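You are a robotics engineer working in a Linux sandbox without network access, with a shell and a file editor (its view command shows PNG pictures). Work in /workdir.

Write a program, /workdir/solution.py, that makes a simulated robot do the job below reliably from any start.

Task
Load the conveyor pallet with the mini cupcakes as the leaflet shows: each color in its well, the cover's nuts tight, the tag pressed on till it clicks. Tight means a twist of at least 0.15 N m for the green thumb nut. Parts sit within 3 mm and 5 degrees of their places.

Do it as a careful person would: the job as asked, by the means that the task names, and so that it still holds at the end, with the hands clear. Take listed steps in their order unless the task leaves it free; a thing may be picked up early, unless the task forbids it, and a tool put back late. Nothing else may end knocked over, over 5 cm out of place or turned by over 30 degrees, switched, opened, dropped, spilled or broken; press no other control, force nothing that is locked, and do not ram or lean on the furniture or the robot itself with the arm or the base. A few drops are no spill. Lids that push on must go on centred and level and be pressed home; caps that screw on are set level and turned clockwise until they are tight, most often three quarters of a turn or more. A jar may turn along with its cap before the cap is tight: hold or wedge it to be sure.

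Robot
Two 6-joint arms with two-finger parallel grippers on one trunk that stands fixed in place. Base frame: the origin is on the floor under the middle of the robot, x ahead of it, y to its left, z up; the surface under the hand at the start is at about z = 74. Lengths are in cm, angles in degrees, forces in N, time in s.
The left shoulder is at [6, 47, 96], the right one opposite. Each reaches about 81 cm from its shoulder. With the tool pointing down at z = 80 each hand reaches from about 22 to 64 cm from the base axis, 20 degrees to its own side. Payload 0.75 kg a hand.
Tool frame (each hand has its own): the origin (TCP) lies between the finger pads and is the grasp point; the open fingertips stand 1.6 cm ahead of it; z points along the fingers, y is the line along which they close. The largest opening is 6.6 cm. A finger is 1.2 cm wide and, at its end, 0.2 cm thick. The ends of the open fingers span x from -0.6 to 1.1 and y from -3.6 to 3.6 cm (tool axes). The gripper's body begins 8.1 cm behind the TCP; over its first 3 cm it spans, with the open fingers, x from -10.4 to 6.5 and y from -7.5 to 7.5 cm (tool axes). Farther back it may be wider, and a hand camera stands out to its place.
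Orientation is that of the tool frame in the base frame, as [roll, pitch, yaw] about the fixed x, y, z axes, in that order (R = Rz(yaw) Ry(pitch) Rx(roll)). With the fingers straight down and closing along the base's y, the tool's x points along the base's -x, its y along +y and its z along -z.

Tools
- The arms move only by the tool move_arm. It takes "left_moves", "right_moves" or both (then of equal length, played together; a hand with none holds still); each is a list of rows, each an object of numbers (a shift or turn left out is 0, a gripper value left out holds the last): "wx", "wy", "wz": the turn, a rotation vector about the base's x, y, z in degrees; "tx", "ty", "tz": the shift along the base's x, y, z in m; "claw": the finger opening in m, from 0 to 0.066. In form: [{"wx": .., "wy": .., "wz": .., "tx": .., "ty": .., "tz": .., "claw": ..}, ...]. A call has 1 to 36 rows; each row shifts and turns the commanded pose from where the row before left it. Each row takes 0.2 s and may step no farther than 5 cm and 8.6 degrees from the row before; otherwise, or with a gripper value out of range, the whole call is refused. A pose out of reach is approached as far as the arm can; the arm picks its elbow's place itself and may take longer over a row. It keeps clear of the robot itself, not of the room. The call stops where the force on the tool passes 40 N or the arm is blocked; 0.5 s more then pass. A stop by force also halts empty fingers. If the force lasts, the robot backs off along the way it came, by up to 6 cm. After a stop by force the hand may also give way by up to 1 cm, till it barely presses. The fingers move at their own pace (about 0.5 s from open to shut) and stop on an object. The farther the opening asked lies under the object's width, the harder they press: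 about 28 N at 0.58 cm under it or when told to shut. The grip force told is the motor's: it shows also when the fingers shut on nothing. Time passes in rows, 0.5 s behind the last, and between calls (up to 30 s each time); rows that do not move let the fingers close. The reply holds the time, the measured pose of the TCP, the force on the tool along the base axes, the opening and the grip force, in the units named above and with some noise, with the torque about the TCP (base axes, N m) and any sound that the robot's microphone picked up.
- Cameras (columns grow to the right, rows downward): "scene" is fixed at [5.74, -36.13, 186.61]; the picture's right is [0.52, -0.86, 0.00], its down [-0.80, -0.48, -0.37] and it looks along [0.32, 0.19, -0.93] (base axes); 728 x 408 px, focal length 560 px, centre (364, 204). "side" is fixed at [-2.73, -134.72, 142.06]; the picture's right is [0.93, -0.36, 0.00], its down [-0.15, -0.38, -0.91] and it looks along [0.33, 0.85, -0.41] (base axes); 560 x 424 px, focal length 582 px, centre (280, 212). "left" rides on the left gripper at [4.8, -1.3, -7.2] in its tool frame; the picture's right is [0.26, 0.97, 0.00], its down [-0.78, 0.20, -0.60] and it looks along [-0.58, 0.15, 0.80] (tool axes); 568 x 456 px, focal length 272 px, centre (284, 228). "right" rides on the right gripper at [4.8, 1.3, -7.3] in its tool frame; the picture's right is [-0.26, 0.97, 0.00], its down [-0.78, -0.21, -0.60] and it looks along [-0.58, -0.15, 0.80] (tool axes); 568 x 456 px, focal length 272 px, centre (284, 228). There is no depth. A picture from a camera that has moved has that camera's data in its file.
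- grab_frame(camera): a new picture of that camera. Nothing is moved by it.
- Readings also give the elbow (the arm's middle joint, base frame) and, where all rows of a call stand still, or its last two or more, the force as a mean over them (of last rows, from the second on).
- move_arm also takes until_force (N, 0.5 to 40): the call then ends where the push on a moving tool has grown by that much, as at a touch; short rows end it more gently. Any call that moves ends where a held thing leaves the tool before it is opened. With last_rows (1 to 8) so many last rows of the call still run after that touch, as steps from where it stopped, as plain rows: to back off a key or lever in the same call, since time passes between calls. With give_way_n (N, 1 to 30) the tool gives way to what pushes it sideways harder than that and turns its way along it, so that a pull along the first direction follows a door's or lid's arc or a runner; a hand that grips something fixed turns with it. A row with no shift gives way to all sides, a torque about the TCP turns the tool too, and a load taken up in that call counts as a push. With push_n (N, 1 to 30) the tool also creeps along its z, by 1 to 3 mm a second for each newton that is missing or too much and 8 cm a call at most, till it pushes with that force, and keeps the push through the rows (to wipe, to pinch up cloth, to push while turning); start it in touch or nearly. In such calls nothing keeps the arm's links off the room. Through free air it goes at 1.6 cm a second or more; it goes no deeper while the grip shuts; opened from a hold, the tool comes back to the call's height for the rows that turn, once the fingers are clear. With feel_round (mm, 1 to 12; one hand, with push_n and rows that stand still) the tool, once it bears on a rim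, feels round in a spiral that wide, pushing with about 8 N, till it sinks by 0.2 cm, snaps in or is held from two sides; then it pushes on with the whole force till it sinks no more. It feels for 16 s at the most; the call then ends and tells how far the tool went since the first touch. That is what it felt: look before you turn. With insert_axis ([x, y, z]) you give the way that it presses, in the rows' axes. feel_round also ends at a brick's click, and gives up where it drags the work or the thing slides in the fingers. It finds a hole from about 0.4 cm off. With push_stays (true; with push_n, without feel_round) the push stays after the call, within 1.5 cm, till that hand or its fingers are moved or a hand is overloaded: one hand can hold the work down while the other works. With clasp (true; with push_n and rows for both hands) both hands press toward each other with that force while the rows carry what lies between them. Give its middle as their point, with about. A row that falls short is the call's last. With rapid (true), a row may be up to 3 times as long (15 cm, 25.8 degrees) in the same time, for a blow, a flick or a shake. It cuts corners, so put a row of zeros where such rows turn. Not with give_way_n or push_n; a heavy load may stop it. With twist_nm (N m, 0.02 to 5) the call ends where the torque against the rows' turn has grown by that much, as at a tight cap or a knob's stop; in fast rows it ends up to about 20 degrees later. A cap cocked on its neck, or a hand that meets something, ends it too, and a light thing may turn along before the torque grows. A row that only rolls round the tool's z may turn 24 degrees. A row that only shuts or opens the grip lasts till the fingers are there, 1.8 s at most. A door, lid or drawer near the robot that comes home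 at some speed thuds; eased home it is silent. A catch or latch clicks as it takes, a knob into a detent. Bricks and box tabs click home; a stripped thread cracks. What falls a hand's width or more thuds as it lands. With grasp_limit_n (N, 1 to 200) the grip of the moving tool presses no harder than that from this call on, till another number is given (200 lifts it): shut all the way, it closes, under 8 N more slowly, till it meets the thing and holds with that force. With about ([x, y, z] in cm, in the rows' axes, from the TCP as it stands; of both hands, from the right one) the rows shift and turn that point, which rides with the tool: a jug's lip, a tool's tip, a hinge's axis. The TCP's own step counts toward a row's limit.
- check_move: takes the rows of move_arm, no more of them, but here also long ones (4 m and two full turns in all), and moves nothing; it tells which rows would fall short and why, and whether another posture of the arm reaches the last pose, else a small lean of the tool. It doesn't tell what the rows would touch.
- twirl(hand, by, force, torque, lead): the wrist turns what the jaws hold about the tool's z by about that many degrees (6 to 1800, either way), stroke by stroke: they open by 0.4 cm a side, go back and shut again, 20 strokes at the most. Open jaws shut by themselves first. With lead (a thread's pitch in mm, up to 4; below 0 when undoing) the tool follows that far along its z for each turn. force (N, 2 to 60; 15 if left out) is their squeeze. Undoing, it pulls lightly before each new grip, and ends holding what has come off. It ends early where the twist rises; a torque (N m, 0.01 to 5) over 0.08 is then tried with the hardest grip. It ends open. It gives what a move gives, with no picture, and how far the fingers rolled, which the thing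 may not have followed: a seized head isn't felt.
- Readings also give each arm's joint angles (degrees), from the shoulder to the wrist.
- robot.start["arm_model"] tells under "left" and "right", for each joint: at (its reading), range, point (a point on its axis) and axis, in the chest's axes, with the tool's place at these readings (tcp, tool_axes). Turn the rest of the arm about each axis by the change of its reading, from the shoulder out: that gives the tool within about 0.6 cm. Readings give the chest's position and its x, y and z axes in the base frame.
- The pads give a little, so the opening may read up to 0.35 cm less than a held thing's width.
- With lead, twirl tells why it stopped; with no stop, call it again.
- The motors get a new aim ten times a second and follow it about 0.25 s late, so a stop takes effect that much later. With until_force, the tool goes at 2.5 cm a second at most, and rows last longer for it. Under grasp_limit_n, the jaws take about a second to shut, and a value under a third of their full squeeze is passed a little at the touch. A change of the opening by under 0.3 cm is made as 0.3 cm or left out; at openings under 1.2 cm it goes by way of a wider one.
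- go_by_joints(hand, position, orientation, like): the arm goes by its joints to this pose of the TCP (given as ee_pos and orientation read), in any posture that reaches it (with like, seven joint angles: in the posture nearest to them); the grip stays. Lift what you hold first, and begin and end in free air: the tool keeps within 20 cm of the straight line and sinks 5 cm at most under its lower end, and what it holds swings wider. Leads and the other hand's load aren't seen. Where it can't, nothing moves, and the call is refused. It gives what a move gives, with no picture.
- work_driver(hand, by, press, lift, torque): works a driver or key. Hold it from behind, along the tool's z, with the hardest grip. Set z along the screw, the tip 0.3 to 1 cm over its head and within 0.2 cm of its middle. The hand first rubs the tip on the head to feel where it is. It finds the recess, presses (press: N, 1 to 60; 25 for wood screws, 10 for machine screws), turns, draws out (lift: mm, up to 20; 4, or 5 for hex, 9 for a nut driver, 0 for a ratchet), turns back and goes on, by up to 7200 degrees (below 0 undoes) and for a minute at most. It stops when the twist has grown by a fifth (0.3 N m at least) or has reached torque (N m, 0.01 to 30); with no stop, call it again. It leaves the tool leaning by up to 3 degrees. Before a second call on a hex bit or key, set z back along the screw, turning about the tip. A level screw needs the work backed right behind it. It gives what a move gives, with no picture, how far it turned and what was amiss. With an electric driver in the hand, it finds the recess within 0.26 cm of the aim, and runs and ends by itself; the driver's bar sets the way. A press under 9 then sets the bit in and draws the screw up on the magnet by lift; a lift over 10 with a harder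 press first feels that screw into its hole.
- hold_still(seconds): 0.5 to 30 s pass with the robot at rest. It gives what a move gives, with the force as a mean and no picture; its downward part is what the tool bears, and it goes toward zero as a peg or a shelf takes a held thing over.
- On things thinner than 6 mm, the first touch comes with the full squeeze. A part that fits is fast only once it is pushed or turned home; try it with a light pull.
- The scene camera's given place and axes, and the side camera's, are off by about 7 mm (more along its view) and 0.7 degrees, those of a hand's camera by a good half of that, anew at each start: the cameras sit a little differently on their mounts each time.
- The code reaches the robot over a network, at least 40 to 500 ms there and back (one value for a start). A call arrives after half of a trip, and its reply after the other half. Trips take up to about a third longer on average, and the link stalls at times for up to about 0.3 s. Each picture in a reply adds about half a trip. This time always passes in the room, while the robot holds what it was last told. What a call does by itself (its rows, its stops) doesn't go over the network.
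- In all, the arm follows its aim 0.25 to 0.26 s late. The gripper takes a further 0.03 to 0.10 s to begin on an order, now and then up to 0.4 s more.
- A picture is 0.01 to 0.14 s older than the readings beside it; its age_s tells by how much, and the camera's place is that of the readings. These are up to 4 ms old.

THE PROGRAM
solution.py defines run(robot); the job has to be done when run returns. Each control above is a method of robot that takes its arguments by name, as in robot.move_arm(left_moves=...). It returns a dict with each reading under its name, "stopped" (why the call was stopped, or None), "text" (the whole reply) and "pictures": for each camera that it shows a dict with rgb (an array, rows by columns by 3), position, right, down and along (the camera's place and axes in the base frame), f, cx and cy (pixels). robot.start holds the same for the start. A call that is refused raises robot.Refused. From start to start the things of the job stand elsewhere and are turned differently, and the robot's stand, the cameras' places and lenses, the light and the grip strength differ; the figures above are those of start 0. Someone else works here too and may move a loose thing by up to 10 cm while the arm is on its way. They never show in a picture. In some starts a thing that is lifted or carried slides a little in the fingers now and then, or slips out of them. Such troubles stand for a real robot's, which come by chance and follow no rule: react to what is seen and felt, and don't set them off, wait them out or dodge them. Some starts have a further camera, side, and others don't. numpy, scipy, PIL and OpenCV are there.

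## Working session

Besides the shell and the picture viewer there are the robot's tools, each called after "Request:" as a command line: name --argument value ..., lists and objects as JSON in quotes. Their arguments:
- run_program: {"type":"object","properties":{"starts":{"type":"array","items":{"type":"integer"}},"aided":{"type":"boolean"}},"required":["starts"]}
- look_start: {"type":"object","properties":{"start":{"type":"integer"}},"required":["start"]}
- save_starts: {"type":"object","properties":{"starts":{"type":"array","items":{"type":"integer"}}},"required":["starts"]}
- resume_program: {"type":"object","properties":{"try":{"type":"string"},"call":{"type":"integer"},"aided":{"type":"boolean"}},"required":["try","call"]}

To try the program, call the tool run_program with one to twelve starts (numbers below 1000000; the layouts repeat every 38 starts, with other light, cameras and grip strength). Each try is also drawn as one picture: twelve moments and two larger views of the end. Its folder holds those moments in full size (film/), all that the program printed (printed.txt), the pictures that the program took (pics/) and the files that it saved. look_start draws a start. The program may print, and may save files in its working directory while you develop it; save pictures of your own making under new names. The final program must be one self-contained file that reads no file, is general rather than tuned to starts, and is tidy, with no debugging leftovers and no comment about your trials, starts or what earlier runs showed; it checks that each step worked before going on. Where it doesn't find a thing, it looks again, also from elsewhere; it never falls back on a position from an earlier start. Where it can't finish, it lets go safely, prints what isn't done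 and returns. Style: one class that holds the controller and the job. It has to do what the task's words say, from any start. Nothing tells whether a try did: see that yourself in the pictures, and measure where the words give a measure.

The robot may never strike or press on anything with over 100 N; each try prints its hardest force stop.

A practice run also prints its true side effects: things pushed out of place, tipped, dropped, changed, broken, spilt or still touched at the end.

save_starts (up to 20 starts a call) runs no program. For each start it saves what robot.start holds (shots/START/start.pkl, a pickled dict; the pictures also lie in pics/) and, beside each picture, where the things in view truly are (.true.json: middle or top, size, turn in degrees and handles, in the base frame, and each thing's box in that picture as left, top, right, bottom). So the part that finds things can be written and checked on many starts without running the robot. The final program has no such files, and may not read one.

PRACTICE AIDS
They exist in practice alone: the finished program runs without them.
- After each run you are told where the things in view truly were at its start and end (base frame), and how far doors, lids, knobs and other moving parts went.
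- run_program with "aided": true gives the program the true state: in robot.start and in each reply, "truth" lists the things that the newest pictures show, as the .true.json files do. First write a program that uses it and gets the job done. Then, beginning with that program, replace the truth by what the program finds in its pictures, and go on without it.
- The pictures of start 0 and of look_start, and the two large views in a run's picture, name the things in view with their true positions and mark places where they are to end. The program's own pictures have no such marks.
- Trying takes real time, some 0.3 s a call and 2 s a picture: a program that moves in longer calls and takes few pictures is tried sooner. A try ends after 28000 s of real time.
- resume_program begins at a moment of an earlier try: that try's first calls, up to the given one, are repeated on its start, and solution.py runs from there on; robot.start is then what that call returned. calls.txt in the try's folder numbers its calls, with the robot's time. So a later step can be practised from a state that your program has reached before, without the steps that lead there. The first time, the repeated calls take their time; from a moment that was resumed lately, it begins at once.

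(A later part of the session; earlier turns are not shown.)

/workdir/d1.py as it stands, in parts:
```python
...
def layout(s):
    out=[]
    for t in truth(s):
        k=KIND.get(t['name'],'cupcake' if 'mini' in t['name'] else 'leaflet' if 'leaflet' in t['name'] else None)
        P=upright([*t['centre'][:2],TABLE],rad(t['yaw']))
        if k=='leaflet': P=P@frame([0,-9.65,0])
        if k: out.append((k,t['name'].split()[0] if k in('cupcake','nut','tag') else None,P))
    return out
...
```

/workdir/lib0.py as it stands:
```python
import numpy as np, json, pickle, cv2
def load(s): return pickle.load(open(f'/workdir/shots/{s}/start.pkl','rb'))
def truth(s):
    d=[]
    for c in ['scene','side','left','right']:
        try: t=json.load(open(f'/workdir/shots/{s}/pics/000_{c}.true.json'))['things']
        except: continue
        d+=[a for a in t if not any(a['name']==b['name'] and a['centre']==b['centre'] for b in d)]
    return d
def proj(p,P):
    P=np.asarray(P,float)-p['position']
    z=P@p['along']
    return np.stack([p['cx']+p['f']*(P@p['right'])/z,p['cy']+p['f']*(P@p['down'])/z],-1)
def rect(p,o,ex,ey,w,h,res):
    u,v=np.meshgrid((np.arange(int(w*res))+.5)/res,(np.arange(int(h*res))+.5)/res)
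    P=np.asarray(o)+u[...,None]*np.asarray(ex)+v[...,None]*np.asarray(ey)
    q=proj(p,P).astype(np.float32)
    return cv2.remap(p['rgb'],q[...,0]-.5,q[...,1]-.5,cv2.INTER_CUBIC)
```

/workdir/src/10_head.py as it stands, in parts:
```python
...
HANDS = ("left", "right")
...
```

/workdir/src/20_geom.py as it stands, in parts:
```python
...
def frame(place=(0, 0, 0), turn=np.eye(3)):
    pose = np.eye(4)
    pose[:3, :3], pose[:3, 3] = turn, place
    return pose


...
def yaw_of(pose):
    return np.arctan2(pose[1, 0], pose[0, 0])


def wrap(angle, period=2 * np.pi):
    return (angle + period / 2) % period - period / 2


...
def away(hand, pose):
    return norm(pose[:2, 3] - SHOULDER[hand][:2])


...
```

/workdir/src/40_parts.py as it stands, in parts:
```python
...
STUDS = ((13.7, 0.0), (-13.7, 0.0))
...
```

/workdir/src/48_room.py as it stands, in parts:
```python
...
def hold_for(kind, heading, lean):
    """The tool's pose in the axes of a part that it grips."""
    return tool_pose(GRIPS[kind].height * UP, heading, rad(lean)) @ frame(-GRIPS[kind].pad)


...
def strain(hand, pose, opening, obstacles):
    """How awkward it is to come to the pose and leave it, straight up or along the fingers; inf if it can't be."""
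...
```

View /workdir/v/lay.png

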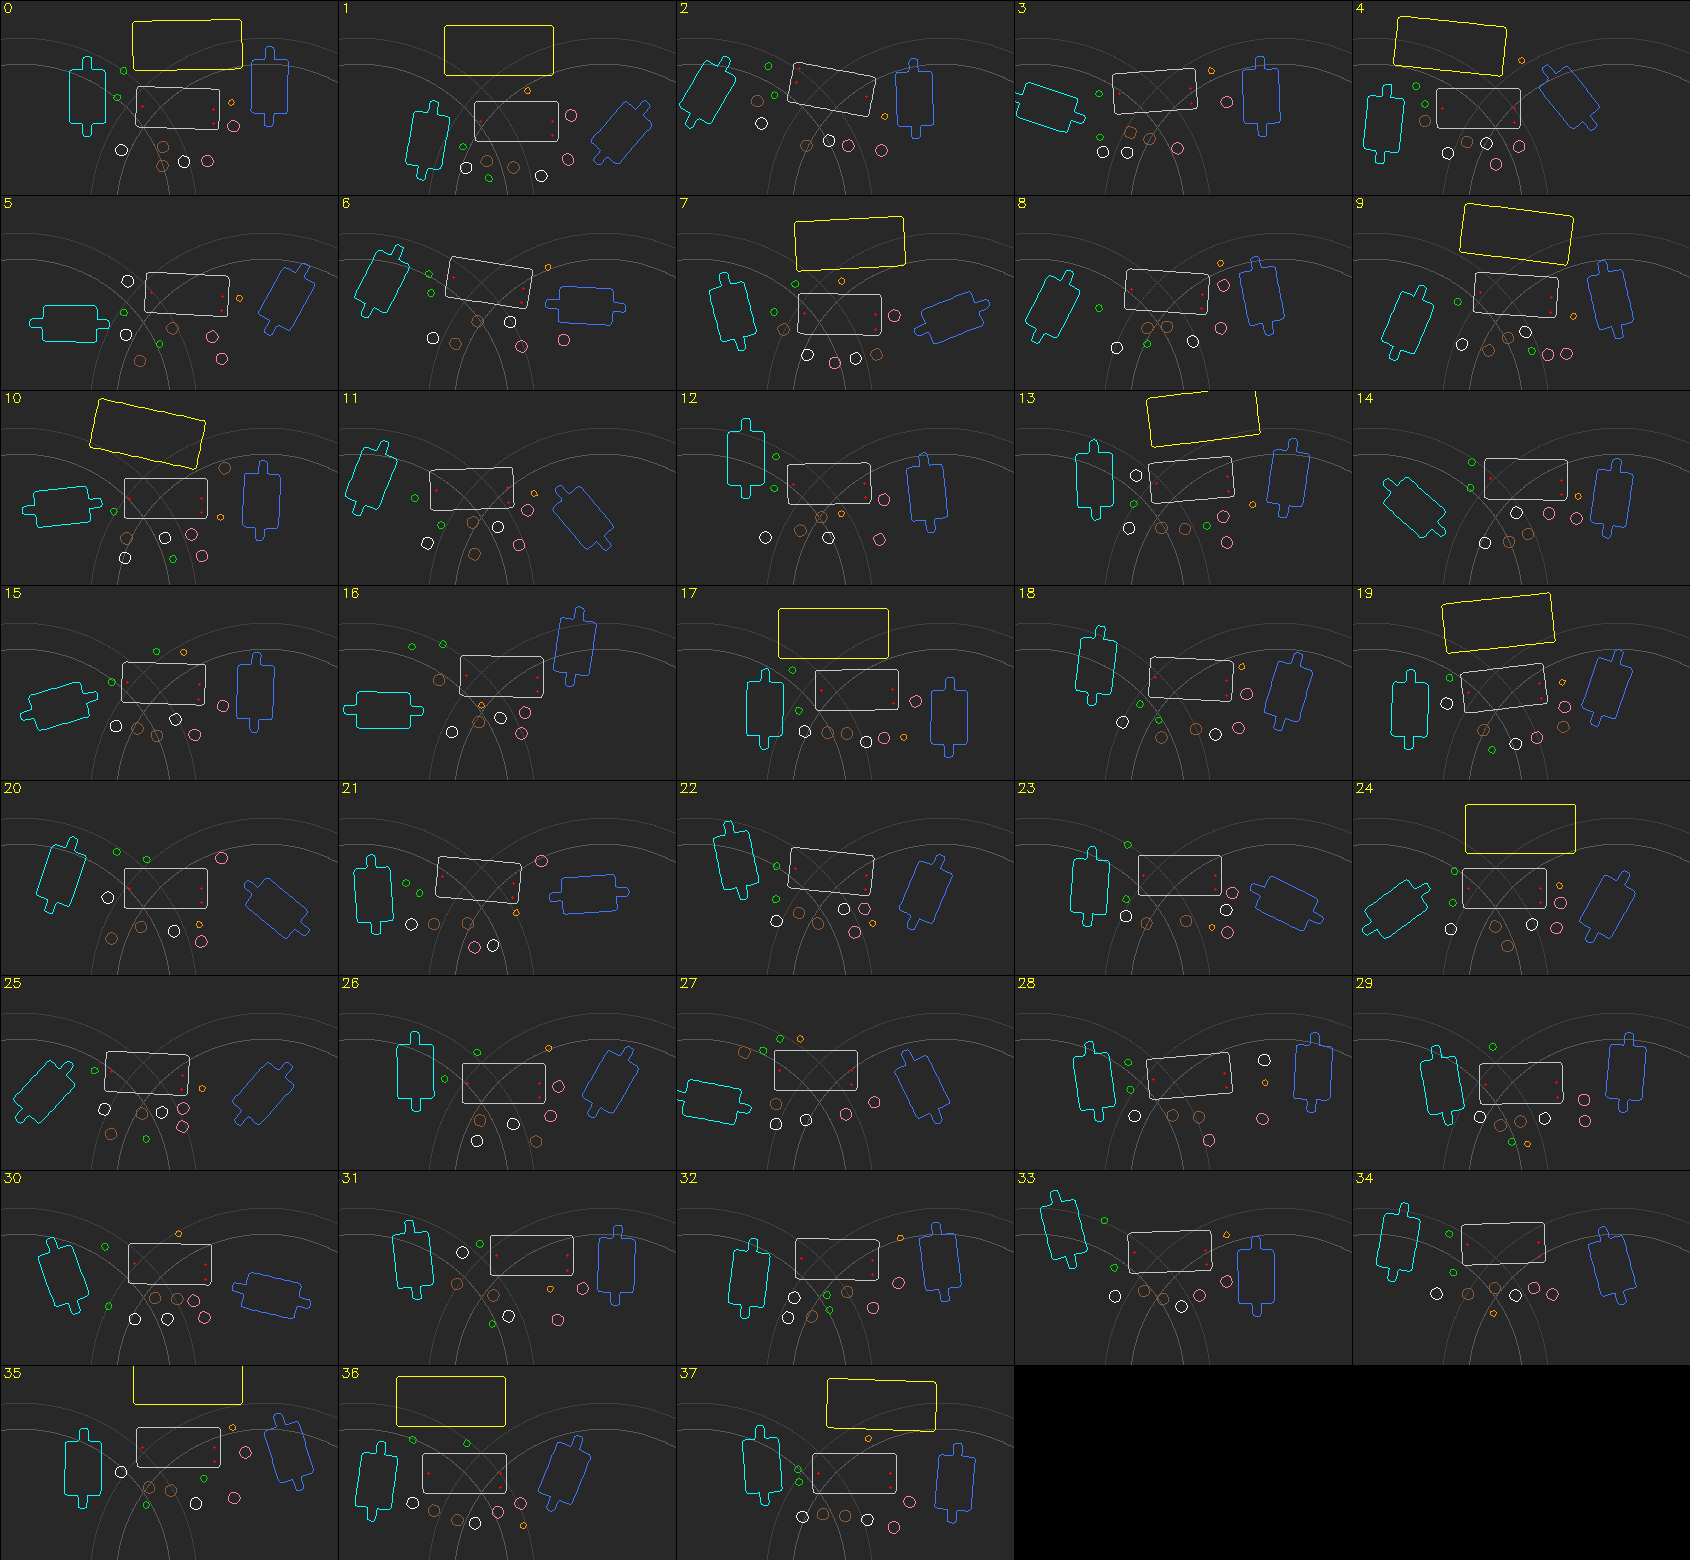

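```bash
cd /workdir && cat > d2.py <<'E'
from d1 import *
import time
for s in range(38):
    L=layout(s); P=[p for k,c,p in L if k=='pallet'][0]; obs=[(k,p) for k,c,p in L]
    st=sorted([P@frame([x,y,0]) for x,y in STUDS],key=lambda p:-p[1,3])
    out='%2d P %s z %s '%(s,P[:2,3],{round(t['centre'][2],1) for t in truth(s) if 'nut' in t['name']}); t0=time.time()
    for h,S in zip(HANDS,st):
        best=None
        for ln in LEANS:
            c=[(strain(h,S@hold_for('stud',a,ln),2.2,obs),a) for a in HEADINGS]
            if min(c)[0]<np.inf: best=(ln,min(c)[0],np.degrees(wrap(min(c)[1]+yaw_of(P)))); break
        out+=' %s d%.0f/%.0f %s'%(h,away(h,S),away(HANDS[h=='left'],S),best and np.round(best,1))
    print(out,'%.1f'%(time.time()-t0))
E
python3 d2.py
```

```text
 0 P [ 46.6 -13.2] z {74.8}  left d62/63 [ 12.    0.3 -47. ] right d45/84 [ 0.   0.3 28. ] 0.1
 1 P [ 41.5 -13.5] z {74.8}  left d59/59 [  0.   2. 165.] right d41/82 [ 0.   0.3 30. ] 0.1
 2 P [53.8 -4.6] z {74.8}  left d63/75 [ 12.    0.3 -41. ] right d54/79 [ 0.   0.3 34. ] 0.0
 3 P [53.1  1. ] z {74.8}  left d56/77 [  0.    0.3 -41. ] right d59/77 [ 6.   0.3 34. ] 0.1
 4 P [46.5  6.5] z {74.8}  left d49/78 [  0.    0.3 -30. ] right d57/68 [ 0.   0.3 45. ] 0.1
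 5 P [ 50.  -16.7] z {74.8}  left d67/63 [ 24.    0.4 -48. ] right d46/89 [ 0.   0.3 27. ] 0.0
 6 P [54.4 -2.8] z {74.8}  left d62/77 [ 12.    0.3 -39. ] right d56/78 [ 0.   0.3 36. ] 0.0
 7 P [42.3 -7.8] z {74.8}  left d55/64 [  0.    0.3 -46. ] right d44/77 [ 0.   0.3 29. ] 0.1
 8 P [51.  -3.6] z {74.8}  left d59/73 [  6.    0.3 -34. ] right d53/78 [ 0.   0.3 41. ] 0.1
 9 P [49.7 -7.8] z {74.8}  left d61/69 [  6.    0.3 -49. ] right d50/81 [ 0.   0.3 26. ] 0.1
10 P [46.5 -8.5] z {74.8}  left d58/66 [  0.    0.3 -45. ] right d47/80 [ 0.   0.3 30. ] 0.1
11 P [50.1  3.7] z {74.8}  left d53/78 [  0.    0.3 -28. ] right d58/72 [ 0.   0.3 47. ] 0.1
12 P [52.1 -3.8] z {74.8}  left d59/73 [  6.    0.3 -44. ] right d55/79 [ 0.   0.3 31. ] 0.1
13 P [ 53.6 -13.1] z {74.8}  left d66/66 [ 24.    0.4 -40. ] right d53/88 [ 0.   0.3 20. ] 0.1
14 P [ 53.8 -11.7] z {74.8}  left d66/69 [ 24.    0.4 -46. ] right d52/87 [ 0.   0.3 29. ] 0.1
15 P [50.3 -7.7] z {74.8}  left d61/69 [  6.    0.3 -47. ] right d51/81 [ 0.   0.3 28. ] 0.0
16 P [53.  -7.8] z {74.8}  left d63/71 [ 12.    0.3 -46. ] right d53/83 [ 0.   0.3 29. ] 0.0
17 P [ 47.8 -14.4] z {74.8}  left d63/62 [ 12.    0.3 -44. ] right d46/86 [ 0.   0.3 31. ] 0.1
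18 P [ 52.  -12.9] z {74.8}  left d66/67 [ 24.    0.4 -48. ] right d50/86 [ 0.   0.3 27. ] 0.1
19 P [48.5 -3.3] z {74.8}  left d55/70 [  0.    0.3 -38. ] right d53/78 [ 0.   0.3 37. ] 0.1
20 P [46.5 -8.5] z {74.8}  left d58/66 [  0.    0.3 -45. ] right d47/80 [ 0.   0.3 30. ] 0.1
21 P [49.7  1.2] z {74.8}  left d55/76 [  0.    0.3 -35. ] right d55/73 [ 0.   0.3 40. ] 0.1
22 P [52.9 -4.4] z {74.8}  left d61/74 [ 12.    0.3 -36. ] right d54/79 [ 0.   0.3 39. ] 0.1
23 P [51.5 -8.5] z {74.8}  left d62/69 [ 12.    0.3 -45. ] right d52/83 [ 0.   0.3 30. ] 0.1
24 P [46.5 -3.5] z {74.8}  left d55/70 [  0.    0.3 -45. ] right d50/76 [ 0.   0.3 30. ] 0.1
25 P [50.4 -1.3] z {74.8}  left d57/75 [  0.    0.3 -33. ] right d54/76 [ 0.   0.3 42. ] 0.1
26 P [46.5 -8.5] z {74.8}  left d58/66 [  0.    0.3 -45. ] right d47/80 [ 0.   0.3 30. ] 0.1
27 P [51.5  1.5] z {74.8}  left d56/77 [  0.    0.3 -30. ] right d57/75 [ 0.   0.3 30. ] 0.1
28 P [ 49.3 -12.3] z {74.8}  left d62/64 [ 12.    0.3 -40. ] right d49/85 [ 0.   0.3 20. ] 0.1
29 P [46.5 -9.9] z {74.8}  left d59/65 [  6.    0.3 -44. ] right d47/82 [ 0.   0.3 31. ] 0.1
30 P [ 52.  -10.2] z {74.8}  left d63/68 [ 18.    0.3 -46. ] right d51/84 [ 0.   0.3 29. ] 0.1
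31 P [ 55.3 -19.3] z {74.8}  left d72/64 [ 48.    0.6 -30. ] right d51/94 [ 0.   0.3 15. ] 0.1
32 P [53.8 -6.8] z {74.8}  left d63/72 [ 12.    0.3 -46. ] right d54/83 [ 0.   0.3 29. ] 0.0
33 P [56.8 -4.8] z {74.8}  left d63/75 [ 12.    0.3 -43. ] right d59/83 [  0.    1.6 152. ] 0.0
34 P [59.9 -3. ] z {74.8}  left d65/79 [ 18.    0.3 -28. ] right d62/84 [12.   0.3 32. ] 0.0
35 P [ 56.5 -13.5] z {74.8}  left d69/69 [ 30.    0.4 -45. ] right d54/90 [ 0.   0.3 15. ] 0.1
36 P [46.5  6.5] z {74.8}  left d49/78 [  0.    0.3 -30. ] right d57/68 [ 0.   0.3 45. ] 0.1
37 P [ 46.5 -13.5] z {74.8}  left d62/62 [ 12.    0.3 -45. ] right d45/85 [ 0.   0.3 30. ] 0.1
```

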